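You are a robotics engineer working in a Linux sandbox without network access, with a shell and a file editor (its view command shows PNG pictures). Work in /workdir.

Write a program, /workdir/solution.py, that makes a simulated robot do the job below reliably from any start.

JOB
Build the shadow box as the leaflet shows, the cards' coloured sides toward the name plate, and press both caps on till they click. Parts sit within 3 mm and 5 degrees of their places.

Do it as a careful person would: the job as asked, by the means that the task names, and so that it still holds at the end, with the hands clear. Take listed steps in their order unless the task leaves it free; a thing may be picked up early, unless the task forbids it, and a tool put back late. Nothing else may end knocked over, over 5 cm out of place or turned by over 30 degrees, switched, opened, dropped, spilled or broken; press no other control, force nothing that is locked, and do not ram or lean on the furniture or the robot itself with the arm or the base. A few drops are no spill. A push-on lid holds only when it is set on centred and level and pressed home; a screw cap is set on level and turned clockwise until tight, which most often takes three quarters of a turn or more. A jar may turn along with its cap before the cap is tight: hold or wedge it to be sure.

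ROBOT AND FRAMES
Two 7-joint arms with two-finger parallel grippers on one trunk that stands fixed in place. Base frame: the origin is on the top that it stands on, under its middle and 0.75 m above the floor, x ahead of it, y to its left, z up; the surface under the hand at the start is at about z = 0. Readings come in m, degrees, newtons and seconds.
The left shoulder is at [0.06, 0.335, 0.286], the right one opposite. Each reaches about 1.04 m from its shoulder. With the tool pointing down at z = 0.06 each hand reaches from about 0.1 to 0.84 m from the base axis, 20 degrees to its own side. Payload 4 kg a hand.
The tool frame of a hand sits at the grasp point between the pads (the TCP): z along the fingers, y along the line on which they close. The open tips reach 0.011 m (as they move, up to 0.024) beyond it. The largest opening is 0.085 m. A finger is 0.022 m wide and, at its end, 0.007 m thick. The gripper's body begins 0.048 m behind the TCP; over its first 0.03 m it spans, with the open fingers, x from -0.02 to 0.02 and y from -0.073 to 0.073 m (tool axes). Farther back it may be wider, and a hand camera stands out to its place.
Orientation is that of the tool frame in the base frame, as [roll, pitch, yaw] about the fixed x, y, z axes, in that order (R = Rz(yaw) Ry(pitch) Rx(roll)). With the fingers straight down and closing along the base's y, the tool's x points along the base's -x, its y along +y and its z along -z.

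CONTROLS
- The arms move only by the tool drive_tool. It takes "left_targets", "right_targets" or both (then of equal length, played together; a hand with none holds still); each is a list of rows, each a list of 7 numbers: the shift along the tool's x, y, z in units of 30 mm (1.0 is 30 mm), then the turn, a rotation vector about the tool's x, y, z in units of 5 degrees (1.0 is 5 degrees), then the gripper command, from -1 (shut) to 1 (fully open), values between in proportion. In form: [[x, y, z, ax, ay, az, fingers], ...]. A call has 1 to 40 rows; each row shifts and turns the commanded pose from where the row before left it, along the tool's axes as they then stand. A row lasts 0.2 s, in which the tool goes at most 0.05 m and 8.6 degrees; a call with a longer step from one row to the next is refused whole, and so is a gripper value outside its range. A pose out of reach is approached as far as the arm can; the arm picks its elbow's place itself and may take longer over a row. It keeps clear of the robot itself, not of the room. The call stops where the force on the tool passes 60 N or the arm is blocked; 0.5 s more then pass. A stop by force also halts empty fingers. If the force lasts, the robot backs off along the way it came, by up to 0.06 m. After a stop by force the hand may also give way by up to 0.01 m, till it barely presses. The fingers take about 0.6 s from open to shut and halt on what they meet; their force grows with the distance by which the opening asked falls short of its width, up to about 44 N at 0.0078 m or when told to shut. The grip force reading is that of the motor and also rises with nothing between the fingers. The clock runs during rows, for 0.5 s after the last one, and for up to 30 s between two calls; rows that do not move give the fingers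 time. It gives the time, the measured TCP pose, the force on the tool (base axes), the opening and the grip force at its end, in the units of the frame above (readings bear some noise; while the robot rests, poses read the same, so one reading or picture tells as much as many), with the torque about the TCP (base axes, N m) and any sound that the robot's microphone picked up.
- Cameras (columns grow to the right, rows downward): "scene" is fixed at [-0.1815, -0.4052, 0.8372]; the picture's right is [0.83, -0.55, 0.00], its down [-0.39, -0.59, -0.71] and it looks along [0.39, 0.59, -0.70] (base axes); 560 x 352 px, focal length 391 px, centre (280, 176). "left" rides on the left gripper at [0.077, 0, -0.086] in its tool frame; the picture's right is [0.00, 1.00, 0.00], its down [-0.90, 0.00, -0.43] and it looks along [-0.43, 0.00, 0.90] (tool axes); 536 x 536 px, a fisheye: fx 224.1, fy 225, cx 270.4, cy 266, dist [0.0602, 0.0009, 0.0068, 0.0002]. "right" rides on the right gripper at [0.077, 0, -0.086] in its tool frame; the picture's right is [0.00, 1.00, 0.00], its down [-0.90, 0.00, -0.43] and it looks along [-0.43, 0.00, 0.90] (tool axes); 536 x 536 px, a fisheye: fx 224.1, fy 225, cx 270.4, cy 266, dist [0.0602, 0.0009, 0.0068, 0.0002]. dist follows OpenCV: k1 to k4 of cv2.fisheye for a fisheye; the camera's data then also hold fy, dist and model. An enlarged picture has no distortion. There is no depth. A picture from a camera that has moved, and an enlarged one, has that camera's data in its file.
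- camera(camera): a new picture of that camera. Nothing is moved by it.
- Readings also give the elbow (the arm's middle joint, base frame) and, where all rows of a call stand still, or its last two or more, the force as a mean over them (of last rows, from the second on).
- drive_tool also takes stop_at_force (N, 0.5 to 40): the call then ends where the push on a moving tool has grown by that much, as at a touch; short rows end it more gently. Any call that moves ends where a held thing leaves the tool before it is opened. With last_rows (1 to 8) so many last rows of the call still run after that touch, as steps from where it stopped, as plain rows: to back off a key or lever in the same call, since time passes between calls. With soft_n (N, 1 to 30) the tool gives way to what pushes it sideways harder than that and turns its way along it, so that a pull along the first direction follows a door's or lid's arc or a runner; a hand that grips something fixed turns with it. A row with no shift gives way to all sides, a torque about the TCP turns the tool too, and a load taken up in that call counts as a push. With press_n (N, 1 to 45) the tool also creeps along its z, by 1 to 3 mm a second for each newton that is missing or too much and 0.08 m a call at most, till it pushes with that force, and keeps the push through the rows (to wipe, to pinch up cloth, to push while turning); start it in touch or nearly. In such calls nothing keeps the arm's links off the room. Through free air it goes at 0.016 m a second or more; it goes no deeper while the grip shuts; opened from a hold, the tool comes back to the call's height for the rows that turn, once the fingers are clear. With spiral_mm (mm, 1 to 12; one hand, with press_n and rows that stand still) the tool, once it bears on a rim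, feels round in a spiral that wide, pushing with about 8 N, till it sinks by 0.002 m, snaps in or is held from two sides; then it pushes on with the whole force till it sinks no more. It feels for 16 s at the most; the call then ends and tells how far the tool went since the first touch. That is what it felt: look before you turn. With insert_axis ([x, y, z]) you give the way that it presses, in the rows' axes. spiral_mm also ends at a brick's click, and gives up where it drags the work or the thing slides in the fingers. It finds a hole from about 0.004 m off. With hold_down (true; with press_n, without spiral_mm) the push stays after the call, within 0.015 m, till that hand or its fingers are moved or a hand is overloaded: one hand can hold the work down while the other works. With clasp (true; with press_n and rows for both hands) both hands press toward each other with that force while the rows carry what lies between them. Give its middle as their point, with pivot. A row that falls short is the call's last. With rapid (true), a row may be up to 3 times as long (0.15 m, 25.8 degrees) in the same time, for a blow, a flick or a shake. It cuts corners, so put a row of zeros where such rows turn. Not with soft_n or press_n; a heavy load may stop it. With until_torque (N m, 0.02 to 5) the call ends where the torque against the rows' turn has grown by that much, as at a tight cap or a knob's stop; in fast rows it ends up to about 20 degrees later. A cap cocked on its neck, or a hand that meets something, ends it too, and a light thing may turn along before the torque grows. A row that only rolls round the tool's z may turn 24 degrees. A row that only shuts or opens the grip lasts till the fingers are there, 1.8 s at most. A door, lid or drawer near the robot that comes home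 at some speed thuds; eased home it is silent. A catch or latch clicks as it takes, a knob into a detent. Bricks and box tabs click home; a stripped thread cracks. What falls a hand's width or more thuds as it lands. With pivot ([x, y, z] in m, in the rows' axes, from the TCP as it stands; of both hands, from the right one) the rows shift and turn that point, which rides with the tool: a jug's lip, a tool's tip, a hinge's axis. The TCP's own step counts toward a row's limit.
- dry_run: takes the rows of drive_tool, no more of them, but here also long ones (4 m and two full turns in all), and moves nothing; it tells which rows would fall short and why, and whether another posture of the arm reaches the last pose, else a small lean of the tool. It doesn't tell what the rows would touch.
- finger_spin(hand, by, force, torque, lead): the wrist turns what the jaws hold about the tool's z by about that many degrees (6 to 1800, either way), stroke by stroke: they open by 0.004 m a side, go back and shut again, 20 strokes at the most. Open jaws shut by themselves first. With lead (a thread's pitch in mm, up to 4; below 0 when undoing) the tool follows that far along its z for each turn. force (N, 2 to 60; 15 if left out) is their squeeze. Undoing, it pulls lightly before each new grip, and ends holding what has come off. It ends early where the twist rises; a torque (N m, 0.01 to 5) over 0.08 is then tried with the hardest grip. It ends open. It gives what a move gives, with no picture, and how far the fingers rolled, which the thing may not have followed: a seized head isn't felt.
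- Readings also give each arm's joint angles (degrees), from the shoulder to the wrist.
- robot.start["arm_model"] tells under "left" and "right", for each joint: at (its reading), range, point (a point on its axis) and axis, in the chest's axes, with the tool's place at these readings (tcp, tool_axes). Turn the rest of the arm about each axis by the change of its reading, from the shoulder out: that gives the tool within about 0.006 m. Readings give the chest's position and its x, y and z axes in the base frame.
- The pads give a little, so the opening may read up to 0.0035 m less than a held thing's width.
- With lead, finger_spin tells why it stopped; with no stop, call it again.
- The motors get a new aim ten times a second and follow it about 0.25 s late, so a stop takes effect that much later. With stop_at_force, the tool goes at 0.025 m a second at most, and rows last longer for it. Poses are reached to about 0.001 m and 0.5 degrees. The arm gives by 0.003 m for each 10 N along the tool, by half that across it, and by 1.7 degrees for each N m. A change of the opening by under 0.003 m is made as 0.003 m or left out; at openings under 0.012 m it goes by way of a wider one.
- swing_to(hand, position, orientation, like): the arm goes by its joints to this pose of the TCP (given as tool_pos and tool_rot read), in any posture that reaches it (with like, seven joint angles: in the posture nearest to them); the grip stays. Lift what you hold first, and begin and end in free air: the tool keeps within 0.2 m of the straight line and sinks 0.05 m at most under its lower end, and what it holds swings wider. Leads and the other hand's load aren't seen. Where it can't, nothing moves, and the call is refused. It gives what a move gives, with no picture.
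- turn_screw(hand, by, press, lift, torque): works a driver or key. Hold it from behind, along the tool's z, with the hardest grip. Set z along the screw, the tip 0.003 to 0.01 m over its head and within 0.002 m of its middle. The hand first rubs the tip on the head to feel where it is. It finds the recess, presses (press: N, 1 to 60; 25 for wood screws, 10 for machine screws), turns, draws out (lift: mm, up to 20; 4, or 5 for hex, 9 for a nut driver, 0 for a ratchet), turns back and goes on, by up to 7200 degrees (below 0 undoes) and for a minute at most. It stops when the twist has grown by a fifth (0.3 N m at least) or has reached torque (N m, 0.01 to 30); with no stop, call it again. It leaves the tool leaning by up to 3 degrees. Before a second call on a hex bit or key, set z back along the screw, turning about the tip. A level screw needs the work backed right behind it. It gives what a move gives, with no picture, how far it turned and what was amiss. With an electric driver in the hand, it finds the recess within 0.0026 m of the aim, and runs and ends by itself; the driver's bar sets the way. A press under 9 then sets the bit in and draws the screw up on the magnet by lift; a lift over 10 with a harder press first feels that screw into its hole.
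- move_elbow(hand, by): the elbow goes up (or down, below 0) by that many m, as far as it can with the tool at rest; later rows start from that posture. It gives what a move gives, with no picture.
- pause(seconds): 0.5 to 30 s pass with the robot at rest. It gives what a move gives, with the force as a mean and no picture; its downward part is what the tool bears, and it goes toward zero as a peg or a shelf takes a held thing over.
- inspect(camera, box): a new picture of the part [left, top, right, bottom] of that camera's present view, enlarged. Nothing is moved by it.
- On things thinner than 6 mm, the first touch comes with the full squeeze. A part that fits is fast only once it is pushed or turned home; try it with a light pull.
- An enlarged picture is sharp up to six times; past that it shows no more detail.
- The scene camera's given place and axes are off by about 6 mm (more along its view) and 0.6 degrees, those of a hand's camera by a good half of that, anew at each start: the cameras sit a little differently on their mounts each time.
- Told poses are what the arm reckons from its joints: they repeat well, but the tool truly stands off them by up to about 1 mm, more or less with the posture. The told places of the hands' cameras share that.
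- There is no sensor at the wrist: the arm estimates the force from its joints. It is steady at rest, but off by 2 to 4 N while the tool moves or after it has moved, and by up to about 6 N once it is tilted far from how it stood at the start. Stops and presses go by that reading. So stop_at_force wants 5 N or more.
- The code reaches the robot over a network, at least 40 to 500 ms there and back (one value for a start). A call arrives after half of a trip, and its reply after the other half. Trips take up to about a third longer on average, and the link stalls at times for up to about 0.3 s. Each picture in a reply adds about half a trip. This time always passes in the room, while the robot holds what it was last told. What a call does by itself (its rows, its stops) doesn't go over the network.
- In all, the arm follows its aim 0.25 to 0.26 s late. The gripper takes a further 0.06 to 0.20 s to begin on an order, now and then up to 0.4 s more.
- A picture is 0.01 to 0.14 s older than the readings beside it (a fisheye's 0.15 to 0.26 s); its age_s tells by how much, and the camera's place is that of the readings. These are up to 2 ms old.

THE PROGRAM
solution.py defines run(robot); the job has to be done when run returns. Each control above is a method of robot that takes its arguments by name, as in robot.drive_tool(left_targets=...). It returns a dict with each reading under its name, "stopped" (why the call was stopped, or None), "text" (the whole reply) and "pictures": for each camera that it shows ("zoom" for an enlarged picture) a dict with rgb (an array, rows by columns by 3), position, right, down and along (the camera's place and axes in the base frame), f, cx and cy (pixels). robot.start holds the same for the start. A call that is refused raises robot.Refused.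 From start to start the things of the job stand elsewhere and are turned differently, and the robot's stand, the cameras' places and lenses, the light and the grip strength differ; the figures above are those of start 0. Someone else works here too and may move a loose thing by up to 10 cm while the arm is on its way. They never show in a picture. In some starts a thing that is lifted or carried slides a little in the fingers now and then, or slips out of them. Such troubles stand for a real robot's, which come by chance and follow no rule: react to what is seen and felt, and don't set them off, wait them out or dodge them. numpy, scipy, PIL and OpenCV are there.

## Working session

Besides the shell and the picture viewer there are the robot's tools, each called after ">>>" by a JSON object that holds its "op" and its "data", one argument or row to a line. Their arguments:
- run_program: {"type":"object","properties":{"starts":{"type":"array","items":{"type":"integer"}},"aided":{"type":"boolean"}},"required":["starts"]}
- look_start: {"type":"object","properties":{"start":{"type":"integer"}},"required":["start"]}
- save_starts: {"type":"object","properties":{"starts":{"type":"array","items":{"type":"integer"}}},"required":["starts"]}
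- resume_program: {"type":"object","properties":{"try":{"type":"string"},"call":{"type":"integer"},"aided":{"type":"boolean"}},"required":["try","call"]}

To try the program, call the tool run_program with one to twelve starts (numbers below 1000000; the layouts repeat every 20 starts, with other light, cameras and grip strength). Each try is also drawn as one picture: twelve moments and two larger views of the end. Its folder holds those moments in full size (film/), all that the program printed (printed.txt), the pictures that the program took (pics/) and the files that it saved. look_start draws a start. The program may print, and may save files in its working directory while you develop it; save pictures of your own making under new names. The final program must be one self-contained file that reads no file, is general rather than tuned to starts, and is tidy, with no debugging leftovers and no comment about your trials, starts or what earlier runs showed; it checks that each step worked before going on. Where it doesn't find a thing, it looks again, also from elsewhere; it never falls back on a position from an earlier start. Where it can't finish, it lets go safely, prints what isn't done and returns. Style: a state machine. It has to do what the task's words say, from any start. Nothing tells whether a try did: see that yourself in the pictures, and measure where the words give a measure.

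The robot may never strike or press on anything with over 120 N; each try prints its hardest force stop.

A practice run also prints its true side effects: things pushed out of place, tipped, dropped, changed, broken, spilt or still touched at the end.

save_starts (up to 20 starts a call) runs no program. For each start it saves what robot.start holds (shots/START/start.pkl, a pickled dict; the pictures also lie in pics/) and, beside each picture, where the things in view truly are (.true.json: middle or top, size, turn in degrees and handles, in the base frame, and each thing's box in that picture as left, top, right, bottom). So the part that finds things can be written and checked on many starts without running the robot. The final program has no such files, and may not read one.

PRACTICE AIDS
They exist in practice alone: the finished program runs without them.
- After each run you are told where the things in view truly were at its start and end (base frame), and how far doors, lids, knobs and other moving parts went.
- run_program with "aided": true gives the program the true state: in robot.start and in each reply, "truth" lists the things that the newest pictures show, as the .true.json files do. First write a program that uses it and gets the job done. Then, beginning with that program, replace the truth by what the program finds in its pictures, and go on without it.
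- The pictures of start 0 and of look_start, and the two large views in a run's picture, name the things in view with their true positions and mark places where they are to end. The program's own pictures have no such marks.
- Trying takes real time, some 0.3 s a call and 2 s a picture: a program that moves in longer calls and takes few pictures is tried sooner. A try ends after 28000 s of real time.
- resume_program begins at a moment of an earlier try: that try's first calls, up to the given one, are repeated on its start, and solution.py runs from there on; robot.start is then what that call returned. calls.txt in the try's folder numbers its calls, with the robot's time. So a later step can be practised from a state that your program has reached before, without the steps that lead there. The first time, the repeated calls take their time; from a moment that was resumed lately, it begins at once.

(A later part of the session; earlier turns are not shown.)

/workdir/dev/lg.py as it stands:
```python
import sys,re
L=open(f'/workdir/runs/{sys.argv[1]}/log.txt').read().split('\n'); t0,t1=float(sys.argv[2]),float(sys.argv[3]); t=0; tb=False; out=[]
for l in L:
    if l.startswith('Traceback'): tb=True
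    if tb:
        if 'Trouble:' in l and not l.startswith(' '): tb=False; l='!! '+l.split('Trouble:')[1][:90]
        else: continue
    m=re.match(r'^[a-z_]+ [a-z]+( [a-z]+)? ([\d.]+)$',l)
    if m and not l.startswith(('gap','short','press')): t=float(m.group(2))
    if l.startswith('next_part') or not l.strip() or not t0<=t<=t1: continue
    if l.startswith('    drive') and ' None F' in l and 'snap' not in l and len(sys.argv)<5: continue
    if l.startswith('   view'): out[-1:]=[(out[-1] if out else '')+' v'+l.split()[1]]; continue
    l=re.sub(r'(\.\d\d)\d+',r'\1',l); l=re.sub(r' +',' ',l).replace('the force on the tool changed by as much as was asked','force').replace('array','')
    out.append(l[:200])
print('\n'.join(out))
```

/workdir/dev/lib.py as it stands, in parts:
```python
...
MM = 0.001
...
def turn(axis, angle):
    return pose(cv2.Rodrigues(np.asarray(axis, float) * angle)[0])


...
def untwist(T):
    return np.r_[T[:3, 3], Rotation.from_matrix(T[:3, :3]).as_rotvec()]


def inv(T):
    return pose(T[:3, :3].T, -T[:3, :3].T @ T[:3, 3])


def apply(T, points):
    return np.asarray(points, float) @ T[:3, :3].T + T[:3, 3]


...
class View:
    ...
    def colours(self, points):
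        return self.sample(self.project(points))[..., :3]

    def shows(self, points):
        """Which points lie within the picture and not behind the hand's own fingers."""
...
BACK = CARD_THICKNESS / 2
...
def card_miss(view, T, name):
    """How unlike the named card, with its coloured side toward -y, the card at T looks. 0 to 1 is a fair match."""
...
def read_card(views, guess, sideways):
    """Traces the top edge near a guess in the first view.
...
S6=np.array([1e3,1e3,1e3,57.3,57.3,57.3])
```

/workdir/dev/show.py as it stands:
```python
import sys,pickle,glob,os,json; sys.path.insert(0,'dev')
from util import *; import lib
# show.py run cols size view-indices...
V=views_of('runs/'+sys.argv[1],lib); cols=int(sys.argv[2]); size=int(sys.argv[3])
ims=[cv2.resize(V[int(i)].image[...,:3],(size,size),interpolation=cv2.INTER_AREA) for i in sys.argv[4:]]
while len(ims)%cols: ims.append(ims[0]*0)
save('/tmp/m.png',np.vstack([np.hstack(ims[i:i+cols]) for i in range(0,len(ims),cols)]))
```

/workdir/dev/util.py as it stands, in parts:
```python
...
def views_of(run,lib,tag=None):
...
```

>>> {"op": "run_program", "data": {
  "starts": [40,42,43,44,45,46,49,50,51,52,54,58]
}}

```text
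start 40: the program ran to its end; ended at 591 s after 416 calls; force stops 0; side effects: none; picture: runs/020_start40/film.png
truly, at the start (base frame, m): shadow box frame middle [0.217, 0.127, 0.071], turned 79.0 degrees; blue sky card middle [0.383, 0.44, 0.063], turned -84.0 degrees; pink ridge card middle [0.24, 0.424, 0.063], turned -84.0 degrees; orange ridge card middle [0.311, 0.432, 0.063], turned -84.0 degrees; red ridge card middle [0.168, 0.416, 0.063], turned -84.0 degrees; purple ridge card middle [0.347, 0.436, 0.063], turned -84.0 degrees; teal ridge card middle [0.204, 0.42, 0.063], turned -84.0 degrees; gold window card middle [0.275, 0.428, 0.063], turned -84.0 degrees; frosted roof middle [0.329, -0.142, 0.028], turned -85.0 degrees; gold pin cap middle [0.235, -0.22, 0.018], turned -64.0 degrees; gold pin cap middle [0.22, -0.181, 0.018], turned -85.0 degrees; shadow box leaflet middle [0.542, 0.144, 0.133], turned -89.0 degrees; roof board middle [0.304, -0.144, 0.008], turned -85.0 degrees; card stand middle [0.275, 0.428, 0.015], turned -84.0 degrees; teal t-shirt middle [0.275, 0.681, 0.032], its own corners (two of the hem, then the upper outer ends) [[0.354, 0.685, 0.001], [0.282, 0.677, 0.001], [0.226, 0.779, 0.001], [0.33, 0.604, 0.001]], the middle of its top edge [0.191, 0.704, 0.005], 20% lying open
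truly, at the end (base frame, m): shadow box frame middle [0.216, 0.127, 0.071], turned 79.0 degrees; blue sky card middle [0.15, 0.14, 0.071], turned 79.0 degrees; pink ridge card middle [0.168, 0.136, 0.071], turned 79.0 degrees; orange ridge card middle [0.187, 0.133, 0.071], turned 79.0 degrees; red ridge card middle [0.206, 0.129, 0.071], turned 79.0 degrees; purple ridge card middle [0.224, 0.126, 0.071], turned 79.0 degrees; teal ridge card middle [0.243, 0.122, 0.071], turned 79.0 degrees; gold window card middle [0.261, 0.118, 0.071], turned 79.0 degrees; frosted roof middle [0.206, 0.129, 0.139], turned -101.0 degrees; gold pin cap middle [0.188, 0.041, 0.143], turned -79.0 degrees; gold pin cap middle [0.223, 0.217, 0.143], turned -101.0 degrees; card stand middle [0.275, 0.428, 0.015], turned -84.0 degrees; shadow box leaflet middle [0.542, 0.144, 0.133], turned -89.0 degrees
The shadow box is built, and both caps have clicked.

start 42: the program ran to its end; ended at 681 s after 453 calls; force stops 0; side effects: none; picture: runs/020_start42/film.png
truly, at the start (base frame, m): shadow box frame middle [0.217, 0.053, 0.071], turned -104.0 degrees; blue sky card middle [0.381, 0.331, 0.063], turned -80.0 degrees; pink ridge card middle [0.239, 0.306, 0.063], turned -80.0 degrees; orange ridge card middle [0.31, 0.318, 0.063], turned -80.0 degrees; red ridge card middle [0.168, 0.294, 0.063], turned -80.0 degrees; purple ridge card middle [0.346, 0.324, 0.063], turned -80.0 degrees; teal ridge card middle [0.204, 0.3, 0.063], turned -80.0 degrees; gold window card middle [0.275, 0.312, 0.063], turned -80.0 degrees; frosted roof middle [0.311, -0.267, 0.028], turned 69.0 degrees; gold pin cap middle [0.221, -0.117, 0.018], turned -156.0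 degrees; gold pin cap middle [0.201, -0.159, 0.018], turned -165.0 degrees; shadow box leaflet middle [0.548, 0.082, 0.133], turned -90.0 degrees; card stand middle [0.275, 0.312, 0.015], turned -80.0 degrees; teal t-shirt middle [0.275, 0.581, 0.032], its own corners (two of the hem, then the upper outer ends) [[0.354, 0.585, 0.001], [0.282, 0.577, 0.001], [0.226, 0.679, 0.001], [0.33, 0.504, 0.001]], the middle of its top edge [0.191, 0.604, 0.005], 20% lying open; roof board middle [0.27, -0.223, 0.008], turned -107.0 degrees
truly, at the end (base frame, m): shadow box frame middle [0.217, 0.053, 0.071], turned -104.0 degrees; blue sky card middle [0.283, 0.037, 0.071], turned -104.0 degrees; pink ridge card middle [0.265, 0.041, 0.071], turned -104.0 degrees; orange ridge card middle [0.246, 0.046, 0.071], turned -104.0 degrees; red ridge card middle [0.228, 0.051, 0.071], turned -104.0 degrees; purple ridge card middle [0.21, 0.055, 0.071], turned -104.0 degrees; teal ridge card middle [0.191, 0.059, 0.071], turned -104.0 degrees; gold window card middle [0.173, 0.064, 0.071], turned -104.0 degrees; frosted roof middle [0.228, 0.049, 0.139], turned 75.0 degrees; gold pin cap middle [0.25, 0.137, 0.143], turned -153.0 degrees; gold pin cap middle [0.206, -0.037, 0.144], turned -154.0 degrees; roof board middle [0.27, -0.223, 0.008], turned -107.0 degrees; shadow box leaflet middle [0.548, 0.082, 0.133], turned -90.0 degrees
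first cap: it isn't where it was
The shadow box is built, and both caps have clicked.

start 43: the program ran to its end; ended at 856 s after 447 calls; force stops 0; side effects: none; picture: runs/020_start43/film.png
truly, at the start (base frame, m): shadow box frame middle [0.237, 0.045, 0.071], turned -57.0 degrees; blue sky card middle [0.385, 0.318, 0.063], turned -83.0 degrees; pink ridge card middle [0.243, 0.3, 0.063], turned -83.0 degrees; orange ridge card middle [0.314, 0.309, 0.063], turned -83.0 degrees; red ridge card middle [0.171, 0.291, 0.063], turned -83.0 degrees; purple ridge card middle [0.35, 0.314, 0.063], turned -83.0 degrees; teal ridge card middle [0.207, 0.295, 0.063], turned -83.0 degrees; gold window card middle [0.278, 0.304, 0.063], turned -83.0 degrees; frosted roof middle [0.323, -0.273, 0.028], turned 103.0 degrees; gold pin cap middle [0.185, -0.28, 0.018], turned -177.0 degrees; gold pin cap middle [0.183, -0.326, 0.018], turned -135.0 degrees; shadow box leaflet middle [0.531, 0.106, 0.133], turned -89.0 degrees; card stand middle [0.278, 0.304, 0.015], turned -83.0 degrees; roof board middle [0.264, -0.266, 0.008], turned -90.0 degrees
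truly, at the end (base frame, m): shadow box frame middle [0.238, 0.045, 0.071], turned -57.0 degrees; blue sky card middle [0.295, 0.082, 0.071], turned -57.0 degrees; pink ridge card middle [0.279, 0.072, 0.071], turned -56.0 degrees; orange ridge card middle [0.263, 0.061, 0.071], turned -57.0 degrees; red ridge card middle [0.247, 0.051, 0.071], turned -57.0 degrees; purple ridge card middle [0.231, 0.041, 0.071], turned -57.0 degrees; teal ridge card middle [0.215, 0.03, 0.071], turned -57.0 degrees; gold window card middle [0.199, 0.019, 0.071], turned -56.0 degrees; frosted roof middle [0.246, 0.051, 0.139], turned 123.0 degrees; gold pin cap middle [0.197, 0.126, 0.143], turned 157.0 degrees; gold pin cap middle [0.296, -0.024, 0.144], turned -163.0 degrees; shadow box leaflet middle [0.531, 0.106, 0.133], turned -89.0 degrees; roof board middle [0.264, -0.266, 0.008], turned -90.0 degrees
first cap: it isn't where it was
The shadow box is built, and both caps have clicked.

start 44: the program ran to its end; ended at 867 s after 449 calls; force stops 0; side effects: none; picture: runs/020_start44/film.png
truly, at the start (base frame, m): shadow box frame middle [0.195, -0.021, 0.071], turned -145.0 degrees; blue sky card middle [0.436, 0.27, 0.063], turned -84.0 degrees; pink ridge card middle [0.293, 0.255, 0.063], turned -84.0 degrees; orange ridge card middle [0.365, 0.262, 0.063], turned -84.0 degrees; red ridge card middle [0.222, 0.248, 0.063], turned -84.0 degrees; purple ridge card middle [0.401, 0.266, 0.063], turned -84.0 degrees; teal ridge card middle [0.257, 0.252, 0.063], turned -84.0 degrees; gold window card middle [0.329, 0.259, 0.063], turned -84.0 degrees; frosted roof middle [0.368, -0.281, 0.028], turned -96.0 degrees; gold pin cap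 middle [0.26, -0.24, 0.018], turned -96.0 degrees; gold pin cap middle [0.263, -0.336, 0.018], turned -1.0 degrees; card stand middle [0.329, 0.259, 0.015], turned -84.0 degrees; shadow box leaflet middle [0.599, -0.029, 0.133], turned -89.0 degrees; roof board middle [0.343, -0.279, 0.008], turned -96.0 degrees
truly, at the end (base frame, m): shadow box frame middle [0.195, -0.021, 0.071], turned -145.0 degrees; blue sky card middle [0.234, -0.076, 0.071], turned -145.0 degrees; pink ridge card middle [0.223, -0.06, 0.071], turned -145.0 degrees; orange ridge card middle [0.212, -0.045, 0.071], turned -145.0 degrees; red ridge card middle [0.202, -0.03, 0.071], turned -145.0 degrees; purple ridge card middle [0.19, -0.015, 0.071], turned -145.0 degrees; teal ridge card middle [0.179, 0.002, 0.071], turned -145.0 degrees; gold window card middle [0.169, 0.017, 0.071], turned -145.0 degrees; frosted roof middle [0.201, -0.03, 0.139], turned 35.0 degrees; gold pin cap middle [0.128, -0.081, 0.143], turned -84.0 degrees; gold pin cap middle [0.275, 0.022, 0.143], turned 9.0 degrees; roof board middle [0.343, -0.279, 0.008], turned -96.0 degrees
gold card: the left hand was stopped: stopped in row 3 (left hand): the held thing left the tool; the commanded pose is now the measured one
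The shadow box is built, and both caps have clicked.

start 45: the program ran to its end; ended at 739 s after 446 calls; force stops 0; side effects: none; picture: runs/020_start45/film.png
truly, at the start (base frame, m): shadow box frame middle [0.199, -0.059, 0.071], turned 170.0 degrees; blue sky card middle [0.382, 0.196, 0.063], turned -94.0 degrees; pink ridge card middle [0.238, 0.206, 0.063], turned -94.0 degrees; orange ridge card middle [0.31, 0.201, 0.063], turned -94.0 degrees; red ridge card middle [0.167, 0.211, 0.063], turned -94.0 degrees; purple ridge card middle [0.346, 0.198, 0.063], turned -94.0 degrees; teal ridge card middle [0.202, 0.208, 0.063], turned -94.0 degrees; gold window card middle [0.274, 0.203, 0.063], turned -94.0 degrees; frosted roof middle [0.318, -0.321, 0.028], turned -102.0 degrees; gold pin cap middle [0.217, -0.238, 0.018], turned 178.0 degrees; gold pin cap middle [0.214, -0.332, 0.018], turned -117.0 degrees; shadow box leaflet middle [0.542, -0.045, 0.133], turned -92.0 degrees; card stand middle [0.274, 0.203, 0.015], turned -94.0 degrees; roof board middle [0.294, -0.316, 0.008], turned -102.0 degrees
truly, at the end (base frame, m): shadow box frame middle [0.199, -0.059, 0.071], turned 170.0 degrees; blue sky card middle [0.188, -0.126, 0.071], turned 170.0 degrees; pink ridge card middle [0.191, -0.107, 0.071], turned 171.0 degrees; orange ridge card middle [0.194, -0.089, 0.071], turned 170.0 degrees; red ridge card middle [0.197, -0.07, 0.071], turned 170.0 degrees; purple ridge card middle [0.2, -0.051, 0.071], turned 170.0 degrees; teal ridge card middle [0.203, -0.033, 0.071], turned 170.0 degrees; gold window card middle [0.206, -0.014, 0.071], turned 171.0 degrees; frosted roof middle [0.198, -0.07, 0.139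], turned -10.0 degrees; gold pin cap middle [0.286, -0.085, 0.143], turned 151.0 degrees; gold pin cap middle [0.109, -0.055, 0.143], turned -153.0 degrees
first cap: it isn't where it was
The shadow box is built, and both caps have clicked.

start 46: the program ran to its end; ended at 857 s after 455 calls; force stops 0; side effects: none; picture: runs/020_start46/film.png
truly, at the start (base frame, m): shadow box frame middle [0.274, -0.01, 0.071], turned 132.0 degrees; blue sky card middle [0.384, 0.289, 0.063], turned -83.0 degrees; pink ridge card middle [0.241, 0.271, 0.063], turned -83.0 degrees; orange ridge card middle [0.313, 0.28, 0.063], turned -83.0 degrees; red ridge card middle [0.17, 0.262, 0.063], turned -83.0 degrees; purple ridge card middle [0.348, 0.285, 0.063], turned -83.0 degrees; teal ridge card middle [0.206, 0.267, 0.063], turned -83.0 degrees; gold window card middle [0.277, 0.276, 0.063], turned -83.0 degrees; frosted roof middle [0.32, -0.37, 0.025], turned -157.0 degrees; gold pin cap middle [0.29, -0.239, 0.018], turned 107.0 degrees; gold pin cap middle [0.216, -0.248, 0.018], turned -91.0 degrees; shadow box leaflet middle [0.533, -0.005, 0.133], turned -90.0 degrees; card stand middle [0.277, 0.276, 0.015], turned -83.0 degrees; roof board middle [0.262, -0.284, 0.008], turned -88.0 degrees; teal t-shirt middle [0.275, 0.531, 0.032], its own corners (two of the hem, then the upper outer ends) [[0.354, 0.535, 0.001], [0.282, 0.527, 0.001], [0.226, 0.629, 0.001], [0.33, 0.454, 0.001]], the middle of its top edge [0.191, 0.554, 0.005], 20% lying open
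truly, at the end (base frame, m): shadow box frame middle [0.274, -0.01, 0.071], turned 132.0 degrees; blue sky card middle [0.223, -0.055, 0.071], turned 132.0 degrees; pink ridge card middle [0.237, -0.043, 0.071], turned 132.0 degrees; orange ridge card middle [0.251, -0.03, 0.071], turned 132.0 degrees; red ridge card middle [0.266, -0.018, 0.071], turned 132.0 degrees; purple ridge card middle [0.28, -0.004, 0.071], turned 132.0 degrees; teal ridge card middle [0.293, 0.009, 0.071], turned 132.0 degrees; gold window card middle [0.308, 0.021, 0.071], turned 132.0 degrees; frosted roof middle [0.265, -0.017, 0.139], turned 132.0 degrees; gold pin cap middle [0.326, -0.084, 0.143], turned 88.0 degrees; gold pin cap middle [0.205, 0.049, 0.143], turned -111.0 degrees; card stand middle [0.277, 0.276, 0.015], turned -83.0 degrees; shadow box leaflet middle [0.533, -0.005, 0.133], turned -90.0 degrees
first cap: it isn't where it was
The shadow box is built, and both caps have clicked.

start 49: the program ran to its end; ended at 712 s after 473 calls; force stops 0; side effects: none; picture: runs/020_start49/film.png
truly, at the start (base frame, m): shadow box frame middle [0.213, 0.045, 0.071], turned 4.0 degrees; blue sky card middle [0.385, 0.287, 0.063], turned -96.0 degrees; pink ridge card middle [0.242, 0.302, 0.063], turned -96.0 degrees; orange ridge card middle [0.314, 0.294, 0.063], turned -96.0 degrees; red ridge card middle [0.171, 0.309, 0.063], turned -96.0 degrees; purple ridge card middle [0.35, 0.291, 0.063], turned -96.0 degrees; teal ridge card middle [0.206, 0.306, 0.063], turned -96.0 degrees; gold window card middle [0.278, 0.298, 0.063], turned -96.0 degrees; frosted roof middle [0.335, -0.313, 0.027], turned 15.0 degrees; gold pin cap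 middle [0.278, -0.153, 0.018], turned 167.0 degrees; gold pin cap middle [0.267, -0.205, 0.018], turned -67.0 degrees; shadow box leaflet middle [0.537, 0.039, 0.133], turned -88.0 degrees; card stand middle [0.278, 0.298, 0.015], turned -96.0 degrees; teal t-shirt middle [0.275, 0.581, 0.032], its own corners (two of the hem, then the upper outer ends) [[0.354, 0.585, 0.001], [0.282, 0.577, 0.001], [0.226, 0.679, 0.001], [0.33, 0.504, 0.001]], the middle of its top edge [0.191, 0.604, 0.005], 20% lying open
truly, at the end (base frame, m): shadow box frame middle [0.215, 0.048, 0.071], turned 6.0 degrees; blue sky card middle [0.207, 0.116, 0.071], turned -174.0 degrees; pink ridge card middle [0.21, 0.097, 0.071], turned 6.0 degrees; orange ridge card middle [0.212, 0.077, 0.071], turned 6.0 degrees; red ridge card middle [0.214, 0.059, 0.071], turned 6.0 degrees; purple ridge card middle [0.215, 0.04, 0.071], turned 6.0 degrees; teal ridge card middle [0.218, 0.021, 0.071], turned 5.0 degrees; gold window card middle [0.219, 0.002, 0.071], turned 6.0 degrees; frosted roof middle [0.214, 0.058, 0.139], turned -174.0 degrees; gold pin cap middle [0.303, 0.067, 0.143], turned -164.0 degrees; gold pin cap middle [0.124, 0.05, 0.143], turned -38.0 degrees; card stand middle [0.278, 0.298, 0.015], turned -96.0 degrees
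gold card: the left hand was stopped: stopped in row 3 (left hand): the held thing left the tool; the commanded pose is now the measured one
first cap: it isn't where it was
The shadow box is built, and both caps have clicked.

start 50: the program ran to its end; ended at 1644 s after 972 calls; force stops 0; side effects: none; picture: runs/020_start50/film.png
truly, at the start (base frame, m): shadow box frame middle [0.253, 0.025, 0.071], turned 85.0 degrees; blue sky card middle [0.381, 0.253, 0.063], turned -101.0 degrees; pink ridge card middle [0.24, 0.28, 0.063], turned -101.0 degrees; orange ridge card middle [0.31, 0.267, 0.063], turned -101.0 degrees; red ridge card middle [0.169, 0.294, 0.063], turned -101.0 degrees; purple ridge card middle [0.346, 0.26, 0.063], turned -101.0 degrees; teal ridge card middle [0.204, 0.287, 0.063], turned -101.0 degrees; gold window card middle [0.275, 0.274, 0.063], turned -101.0 degrees; frosted roof middle [0.313, -0.259, 0.028], turned -105.0 degrees; gold pin cap middle [0.212, -0.202, 0.018], turned -105.0 degrees; gold pin cap middle [0.197, -0.26, 0.018], turned -105.0 degrees; shadow box leaflet middle [0.55, 0.048, 0.133], turned -90.0 degrees; card stand middle [0.275, 0.274, 0.015], turned -101.0 degrees; roof board middle [0.289, -0.253, 0.008], turned -105.0 degrees; teal t-shirt middle [0.275, 0.581, 0.032], its own corners (two of the hem, then the upper outer ends) [[0.354, 0.585, 0.001], [0.282, 0.577, 0.001], [0.226, 0.679, 0.001], [0.33, 0.504, 0.001]], the middle of its top edge [0.191, 0.604, 0.005], 20% lying open
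truly, at the end (base frame, m): shadow box frame middle [0.253, 0.026, 0.071], turned 85.0 degrees; blue sky card middle [0.185, 0.031, 0.071], turned 85.0 degrees; pink ridge card middle [0.204, 0.03, 0.071], turned 85.0 degrees; orange ridge card middle [0.223, 0.028, 0.071], turned 85.0 degrees; red ridge card middle [0.242, 0.027, 0.071], turned 85.0 degrees; purple ridge card middle [0.374, 0.223, 0.027], turned -106.0 degrees; teal ridge card middle [0.204, 0.287, 0.063], turned -101.0 degrees; gold window card middle [0.275, 0.274, 0.063], turned -101.0 degrees; frosted roof middle [0.313, -0.259, 0.028], turned -105.0 degrees; gold pin cap middle [0.197, -0.26, 0.018], turned -105.0 degrees; teal t-shirt middle [0.275, 0.581, 0.032], its own corners (two of the hem, then the upper outer ends) [[0.354, 0.585, 0.001], [0.282, 0.577, 0.001], [0.226, 0.679, 0.001], [0.33, 0.504, 0.001]], the middle of its top edge [0.191, 0.604, 0.005], 20% lying open; card stand middle [0.275, 0.274, 0.015], turned -101.0 degrees; shadow box leaflet middle [0.55, 0.048, 0.133], turned -90.0 degrees
purple card: the left hand was stopped: stopped in row 4 (left hand): the held thing left the tool; the commanded pose is now the measured one
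purple card: it isn't on the stand
purple card: it isn't on the stand
purple card: it isn't on the stand
purple card: it isn't on the stand
purple card: it isn't on the stand
purple card: it isn't on the stand
purple card: it isn't on the stand
Not fitted: purple card, teal card, gold card, roof, first cap, second cap

start 51: the program ran to its end; ended at 640 s after 435 calls; force stops 0; side effects: none; picture: runs/020_start51/film.png
truly, at the start (base frame, m): shadow box frame middle [0.242, 0.058, 0.071], turned -162.0 degrees; blue sky card middle [0.385, 0.299, 0.063], turned -98.0 degrees; pink ridge card middle [0.242, 0.318, 0.063], turned -98.0 degrees; orange ridge card middle [0.313, 0.309, 0.063], turned -98.0 degrees; red ridge card middle [0.17, 0.328, 0.063], turned -98.0 degrees; purple ridge card middle [0.349, 0.304, 0.063], turned -98.0 degrees; teal ridge card middle [0.206, 0.323, 0.063], turned -98.0 degrees; gold window card middle [0.277, 0.314, 0.063], turned -98.0 degrees; frosted roof middle [0.305, -0.208, 0.028], turned -86.0 degrees; gold pin cap middle [0.197, -0.137, 0.018], turned -74.0 degrees; gold pin cap middle [0.212, -0.306, 0.018], turned 166.0 degrees; shadow box leaflet middle [0.542, 0.039, 0.133], turned -88.0 degrees; roof board middle [0.28, -0.21, 0.008], turned -86.0 degrees; teal t-shirt middle [0.275, 0.581, 0.032], its own corners (two of the hem, then the upper outer ends) [[0.354, 0.585, 0.001], [0.282, 0.577, 0.001], [0.226, 0.679, 0.001], [0.33, 0.504, 0.001]], the middle of its top edge [0.191, 0.604, 0.005], 20% lying open; card stand middle [0.277, 0.314, 0.015], turned -98.0 degrees
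truly, at the end (base frame, m): shadow box frame middle [0.242, 0.057, 0.071], turned -162.0 degrees; blue sky card middle [0.263, -0.007, 0.071], turned -162.0 degrees; pink ridge card middle [0.257, 0.011, 0.071], turned -162.0 degrees; orange ridge card middle [0.252, 0.029, 0.071], turned -162.0 degrees; red ridge card middle [0.246, 0.047, 0.071], turned -162.0 degrees; purple ridge card middle [0.24, 0.065, 0.071], turned -162.0 degrees; teal ridge card middle [0.234, 0.082, 0.071], turned -162.0 degrees; gold window card middle [0.228, 0.101, 0.071], turned -163.0 degrees; frosted roof middle [0.245, 0.046, 0.139], turned -162.0 degrees; gold pin cap middle [0.16, 0.02, 0.143], turned 89.0 degrees; roof board middle [0.28, -0.21, 0.008], turned -86.0 degrees
The shadow box is built, and both caps have clicked.

start 52: the program ran to its end; ended at 635 s after 445 calls; force stops 0; side effects: none; picture: runs/020_start52/film.png
truly, at the start (base frame, m): shadow box frame middle [0.199, 0.053, 0.071], turned -90.0 degrees; blue sky card middle [0.385, 0.311, 0.063], turned -91.0 degrees; pink ridge card middle [0.241, 0.315, 0.063], turned -91.0 degrees; orange ridge card middle [0.313, 0.313, 0.063], turned -91.0 degrees; red ridge card middle [0.169, 0.317, 0.063], turned -91.0 degrees; purple ridge card middle [0.349, 0.312, 0.063], turned -91.0 degrees; teal ridge card middle [0.205, 0.316, 0.063], turned -91.0 degrees; gold window card middle [0.277, 0.314, 0.063], turned -91.0 degrees; frosted roof middle [0.302, -0.163, 0.028], turned 93.0 degrees; gold pin cap middle [0.246, -0.309, 0.018], turned -76.0 degrees; gold pin cap middle [0.175, -0.332, 0.01], turned -17.0 degrees; shadow box leaflet middle [0.536, 0.019, 0.133],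 turned -92.0 degrees; roof board middle [0.253, -0.204, 0.008], turned -86.0 degrees; teal t-shirt middle [0.275, 0.581, 0.032], its own corners (two of the hem, then the upper outer ends) [[0.354, 0.585, 0.001], [0.282, 0.577, 0.001], [0.226, 0.679, 0.001], [0.33, 0.504, 0.001]], the middle of its top edge [0.191, 0.604, 0.005], 20% lying open; card stand middle [0.277, 0.314, 0.015], turned -91.0 degrees
truly, at the end (base frame, m): shadow box frame middle [0.199, 0.053, 0.071], turned -89.0 degrees; blue sky card middle [0.267, 0.054, 0.071], turned -89.0 degrees; pink ridge card middle [0.248, 0.053, 0.071], turned -89.0 degrees; orange ridge card middle [0.23, 0.053, 0.071], turned -89.0 degrees; red ridge card middle [0.21, 0.053, 0.071], turned -89.0 degrees; purple ridge card middle [0.191, 0.052, 0.071], turned -89.0 degrees; teal ridge card middle [0.172, 0.053, 0.071], turned -89.0 degrees; gold window card middle [0.153, 0.053, 0.071], turned -90.0 degrees; frosted roof middle [0.211, 0.053, 0.139], turned 91.0 degrees; gold pin cap middle [0.21, 0.143, 0.143], turned -79.0 degrees; gold pin cap middle [0.211, -0.036, 0.143], turned 45.0 degrees; card stand middle [0.277, 0.314, 0.015], turned -92.0 degrees; shadow box leaflet middle [0.536, 0.019, 0.133], turned -92.0 degrees
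The shadow box is built, and both caps have clicked.

start 54: the program ran to its end; ended at 655 s after 418 calls; force stops 0; side effects: none; picture: runs/020_start54/film.png
truly, at the start (base frame, m): shadow box frame middle [0.276, 0.068, 0.071], turned 77.0 degrees; blue sky card middle [0.486, 0.285, 0.063], turned -90.0 degrees; pink ridge card middle [0.342, 0.285, 0.063], turned -90.0 degrees; orange ridge card middle [0.414, 0.285, 0.063], turned -90.0 degrees; red ridge card middle [0.27, 0.285, 0.063], turned -90.0 degrees; purple ridge card middle [0.45, 0.285, 0.063], turned -90.0 degrees; teal ridge card middle [0.306, 0.285, 0.063], turned -90.0 degrees; gold window card middle [0.378, 0.285, 0.063], turned -90.0 degrees; frosted roof middle [0.418, -0.174, 0.028], turned 74.0 degrees; gold pin cap middle [0.293, -0.161, 0.018], turned -175.0 degrees; gold pin cap middle [0.316, -0.332, 0.01], turned -166.0 degrees; card stand middle [0.378, 0.285, 0.015], turned -90.0 degrees; roof board middle [0.368, -0.215, 0.008], turned -90.0 degrees; shadow box leaflet middle [0.651, 0.114, 0.133], turned -90.0 degrees; teal t-shirt middle [0.375, 0.581, 0.032], its own corners (two of the hem, then the upper outer ends) [[0.454, 0.585, 0.001], [0.382, 0.577, 0.001], [0.326, 0.679, 0.001], [0.43, 0.504, 0.001]], the middle of its top edge [0.291, 0.604, 0.005], 20% lying open
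truly, at the end (base frame, m): shadow box frame middle [0.275, 0.069, 0.071], turned 77.0 degrees; blue sky card middle [0.209, 0.084, 0.071], turned 77.0 degrees; pink ridge card middle [0.228, 0.08, 0.071], turned 77.0 degrees; orange ridge card middle [0.246, 0.075, 0.071], turned 77.0 degrees; red ridge card middle [0.264, 0.071, 0.071], turned 77.0 degrees; purple ridge card middle [0.283, 0.068, 0.071], turned 77.0 degrees; teal ridge card middle [0.302, 0.063, 0.071], turned 77.0 degrees; gold window card middle [0.32, 0.059, 0.071], turned 77.0 degrees; frosted roof middle [0.265, 0.071, 0.139], turned 78.0 degrees; gold pin cap middle [0.284, 0.158, 0.143], turned 171.0 degrees; gold pin cap middle [0.245, -0.016, 0.143], turned -178.0 degrees; teal t-shirt middle [0.375, 0.581, 0.032], its own corners (two of the hem, then the upper outer ends) [[0.454, 0.585, 0.001], [0.382, 0.577, 0.001], [0.326, 0.679, 0.001], [0.43, 0.504, 0.001]], the middle of its top edge [0.291, 0.604, 0.005], 20% lying open; card stand middle [0.378, 0.285, 0.015], turned -90.0 degrees; shadow box leaflet middle [0.651, 0.114, 0.133], turned -90.0 degrees
The shadow box is built, and both caps have clicked.

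start 58: the program ran to its end; ended at 683 s after 435 calls; force stops 0; side effects: none; picture: runs/020_start58/film.png
truly, at the start (base frame, m): shadow box frame middle [0.178, 0.145, 0.071], turned -108.0 degrees; blue sky card middle [0.385, 0.434, 0.063], turned -82.0 degrees; pink ridge card middle [0.243, 0.415, 0.063], turned -82.0 degrees; orange ridge card middle [0.314, 0.424, 0.063], turned -82.0 degrees; red ridge card middle [0.171, 0.405, 0.063], turned -82.0 degrees; purple ridge card middle [0.35, 0.429, 0.063], turned -82.0 degrees; teal ridge card middle [0.207, 0.41, 0.063], turned -82.0 degrees; gold window card middle [0.278, 0.419, 0.063], turned -82.0 degrees; frosted roof middle [0.296, -0.13, 0.028], turned -88.0 degrees; gold pin cap middle [0.18, -0.091, 0.018], turned -51.0 degrees; gold pin cap middle [0.189, -0.138, 0.018], turned 172.0 degrees; shadow box leaflet middle [0.537, 0.135, 0.133], turned -92.0 degrees; card stand middle [0.278, 0.419, 0.015], turned -82.0 degrees; roof board middle [0.271, -0.131, 0.008], turned -88.0 degrees; teal t-shirt middle [0.275, 0.681, 0.032], its own corners (two of the hem, then the upper outer ends) [[0.354, 0.685, 0.001], [0.282, 0.677, 0.001], [0.226, 0.779, 0.001], [0.33, 0.604, 0.001]], the middle of its top edge [0.191, 0.704, 0.005], 20% lying open
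truly, at the end (base frame, m): shadow box frame middle [0.178, 0.145, 0.071], turned -107.0 degrees; blue sky card middle [0.243, 0.124, 0.071], turned -107.0 degrees; pink ridge card middle [0.225, 0.13, 0.071], turned -108.0 degrees; orange ridge card middle [0.207, 0.135, 0.071], turned -107.0 degrees; red ridge card middle [0.188, 0.141, 0.071], turned -108.0 degrees; purple ridge card middle [0.17, 0.147, 0.071], turned -107.0 degrees; teal ridge card middle [0.152, 0.152, 0.071], turned -107.0 degrees; gold window card middle [0.134, 0.158, 0.071], turned -107.0 degrees; frosted roof middle [0.189, 0.141, 0.139], turned -108.0 degrees; gold pin cap middle [0.215, 0.227, 0.143], turned -70.0 degrees; gold pin cap middle [0.162, 0.056, 0.143], turned 151.0 degrees; teal t-shirt middle [0.275, 0.681, 0.032], its own corners (two of the hem, then the upper outer ends) [[0.354, 0.685, 0.001], [0.282, 0.677, 0.001], [0.226, 0.779, 0.001], [0.33, 0.604, 0.001]], the middle of its top edge [0.191, 0.704, 0.005], 20% lying open; card stand middle [0.278, 0.419, 0.015], turned -82.0 degrees; shadow box leaflet middle [0.537, 0.135, 0.133], turned -92.0 degrees
The shadow box is built, and both caps have clicked.
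```

```bash
cd /workdir
python dev/lg.py 020_start49 80 150 | cut -c1-170 | head -32; for s in 42 43 45 46 49; do echo == $s; python dev/lg.py 020_start$s 0 2000 | grep -E "^caps|^cap \[" | head -4 | cut -c1-170; done; python dev/lg.py 020_start50 270 330 | cut -c1-170 | head -30
```

```text
find_cards blue card 90.2 v10
 search (0.59, ([277.5, 295. ]), 84) (0.56, ([280. , 312.5]), -96) (0.53, ([315., 300.]), -96) (0.52, ([312.5, 285. ]), 84) (0.52, ([242.5, 302.5]), 84) (0.51, ([275., 27
 search (0.6, ([277.5, 295. ]), 84) v12 v13 v14
edge [ 2.5 -108.16 0. 0. 0. -0. ] [0.33 3.49 4.37 4.37 4.37 4.37 2.94] v15
edge [ 3.11 107.52 0. 0. 0. 0. ] [3.95 1.55 1.53 0.26 2.51 2.51 1.61] v16
edge [ 3.11 71.42 0. 0. 0. 0. ] [4.09 2.43 4.19 4.19 4.19 1.56 2.75] v17
edge [ 2.76 -36.66 0. 0. 0. -0.03] [4.79 4.75 0.3 3.44 5. 5. 3. ] v18
edge [ 2.87 -72.96 0. 0. 0. 0.04] [3.73 4.04 4.1 4.1 1.07 2.72 3.34] v19
edge [ 3.36 36.08 0. 0. 0. -0.01] [4.34 0.46 1.96 3.4 4.6 3.43 1.86] v20
edge [ 3.37 -0.57 0. 0. 0. -0.38] [4.58 3.97 2.2 3.98 4.66 4.66 0.95]
reach blue card 114.2
 make_plans 6 [('left', ([28., 0., 10., -0., 0., 0.]), -80, 0, 0.04, 0.0)]
pick blue card 120.4 v21
card read [ 0. 0.33 0. 0. 0. -0.36] [0.07 6.6 6.6 6.6 6.6 6.6 6.6 ]
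card seen [ 0.49 0.32 0.17 0. 0.08 -0.36] [ True True]
gap 0.00
carry blue card 130.4
line_up blue card 133.6 v22
frame [-0.15 -0.03 0. 0. 0. 0.03] 0.95 v23
card held [-0.01 -0.08 0.15 0.06 0.47 0.21] [ True True] 1.0 bottom [-0.85 0.21 -0.27]
insert_card blue card 137.3
short 0.00 v24
card held [ 0.01 -0.22 -0.02 0.15 0.38 0.19] [ True] 0.93 bottom [-0.67 0.22 -0.36]
short 0.15
let_go blue card 149.1
== 42
caps [([ 201.14, -157.46, 8. , -0. , -0. , -107.27])]
cap [0. 0. 0. 0. 0. 0.] 0.0
caps [([ 220.81, -114.89, 8. , -0. , -0. , -107.21]), ([ 272.56, -227.34, 8. , -0. , -0. , -107.22])]
cap [ 0.33 0.68 -0.51 -0. 0.04 0. ] 0.87
== 43
caps [([ 181.78, -326.07, 8. , -0. , -0. , -90.48]), ([ 184.42, -280.52, 8. , -0. , -0. , -90.47])]
cap [0. 0. 0. 0. 0. 0.] 0.0
caps [([ 223.23, -273.45, 8. , -0. , -0. , -90.46]), ([ 184.28, -280.36, 8. , -0. , -0. , -90.46])]
cap [ 0.55 -0.09 0.16 -0.07 0.06 0. ] 0.99
== 45
caps [([ 214.41, -331.84, 8. , -0. , -0. , -102.07]), ([ 216.82, -238.22, 8. , -0. , -0. , -102.06])]
cap [0. 0. 0. 0. 0. 0.] 0.0
caps [([ 281.8 , -307.13, 8. , -0. , -0. , -102.03]), ([ 216.82, -238.1 , 8. , -0. , -0. , -102.03])]
cap [-0.15 0.45 -0.34 0.03 -0.16 -0. ] 0.86
== 46
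caps [([ 289.69, -240.47, 8. , 0. , 0. , -87.93]), ([ 215.09, -248.61, 8. , 0. , 0. , -87.92])]
cap [-0.15 -3.58 0.14 -0.05 -0.16 0. ] 0.1
caps [([ 240.6 , -276.36, 8. , 0. , 0. , -87.85]), ([ 215.02, -248.36, 8. , 0. , 0. , -87.85])]
cap [-0.36 0.55 -0.33 -0.06 -0.19 -0. ] 0.92
== 49
caps [([ 267.52, -205.17, 8. , 0. , 0. , -83.83]), ([ 278.07, -153.21, 8. , 0. , 0. , -83.83])]
cap [ 3.21 -0.98 0.27 0.09 -2.61 -0. ] 0.09
caps [([ 277.8 , -153.39, 8. , 0. , 0. , -83.87]), ([ 233.08, -252.4 , 8. , 0. , 0. , -83.87])]
cap [-0.2 0.02 -0.28 -0.06 -0.11 0. ] 0.91
let_go orange card 278.9
check_seat orange card 284.1 v35
card read [-0. -0.14 0. 0. 0. -0.09] [5. 5. 0.07 3.32 5. 5. 3.21]
card seen [ 0. -0.14 0.48 -0. -0. -0.09] [ True]
reach red card 285.4
 make_plans 6 [('right', ([54.2 , 0. , 8.69, -0. , 19. , 0. ]), -175, 0, 0.04, 0.0)]
pick red card 304.8 v36
card read [ 0. 0.39 0. 0. 0. -0.12] [5.48 3.47 3.24 0.09 5. 5. 5. ]
card seen [-0.88 0.39 0.22 0. 0.12 -0.12] [ True True]
gap 0.00
carry red card 318.2
line_up red card 324.0 v37
frame [ 0.62 -0.47 0. 0. 0. -0.01] 0.91 v38
card held [ 0. 0.03 0.7 0.01 -0.45 0.04] [ True True] 0.99 bottom [0.81 0.08 0.95]
insert_card red card 329.1
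short -0.01 v39
card held [ 0. 0.03 -0.02 0.1 0.13 -0.02] [ True] 0.93 bottom [-0.23 0.19 -0.09]
short 0.90
```

View /workdir/runs/020_start50/film.png

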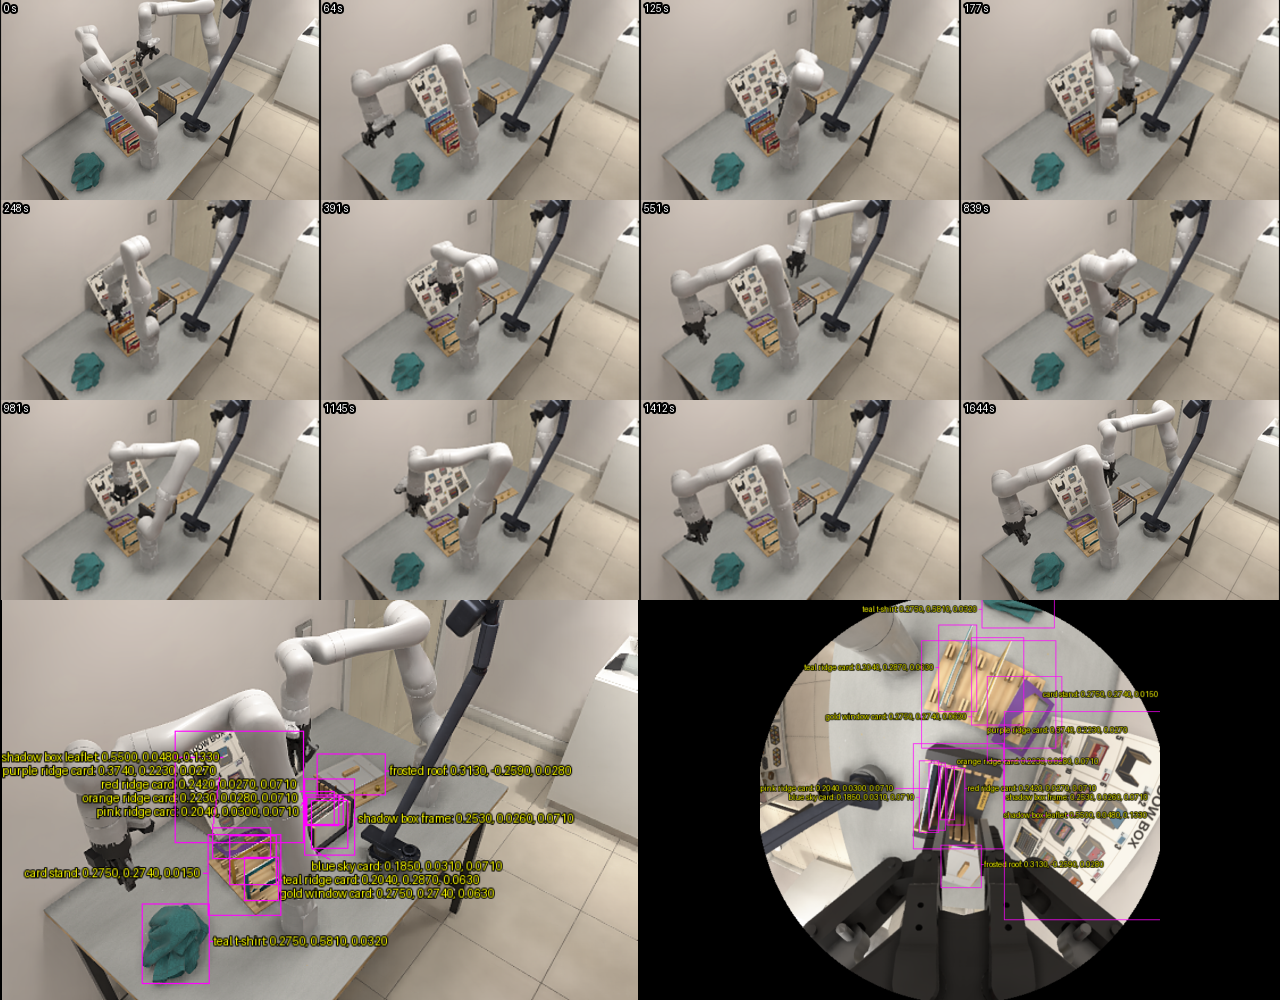

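```bash
cd /workdir && python dev/show.py 020_start49 3 500 12 13 14 21 22 25; cat > /tmp/a.py <<'E'
import sys; sys.path.insert(0,'dev')
from util import *; from lib import *; import lib
np.set_printoptions(suppress=True,linewidth=170,precision=2)
V=views_of('runs/020_start49',lib)
T=V[21].meta['job']['part']['pose']; print(untwist(T)*S6)
for yaw in (0,np.pi):
  for i in (14,12,13):
    v=V[i]; G=read_card([V[14],V[12],V[13]],T@turn(Z,yaw),3*MM)['blue'][1]
    eye=apply(inv(G),v.eye)
    def colour(y,z):
        P=apply(G,[(x,y,z) for x in np.linspace(-.07,.07,40)]); s=v.shows(P); return np.median(v.colours(P[s]),0)
    print(round(yaw),i,v.focal[0].round(),eye*1e3,'miss',round(card_miss(v,G,'blue'),2),'white',colour(BACK/2,0),'face',colour(np.copysign(BACK,eye[1]),-6*MM))
E
python /tmp/a.py
```

```text
[385.09 286.21 118.     0.     0.    83.95]
0 14 1328.0 [-44.02 148.43 273.82] miss 0.21 white [254.98 254.98 255.  ] face [124.98 154.39 170.46]
0 12 377.0 [ 23.17  55.74 273.89] miss 0.78 white [254.2  254.8  244.84] face [100.34 121.28 132.16]
0 13 401.0 [-44.02 148.43 273.92] miss 0.29 white [254.36 255.   255.  ] face [121.77 150.15 165.95]
3 14 1328.0 [  44.02 -148.42  273.82] miss 0.33 white [254.92 254.91 254.98] face [124.97 154.37 170.44]
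3 12 377.0 [-23.17 -55.73 273.89] miss 0.96 white [254.92 253.62 231.89] face [100.32 121.28 132.16]
3 13 401.0 [  44.02 -148.42  273.92] miss 0.34 white [255.   255.   252.82] face [121.77 150.15 165.97]
```

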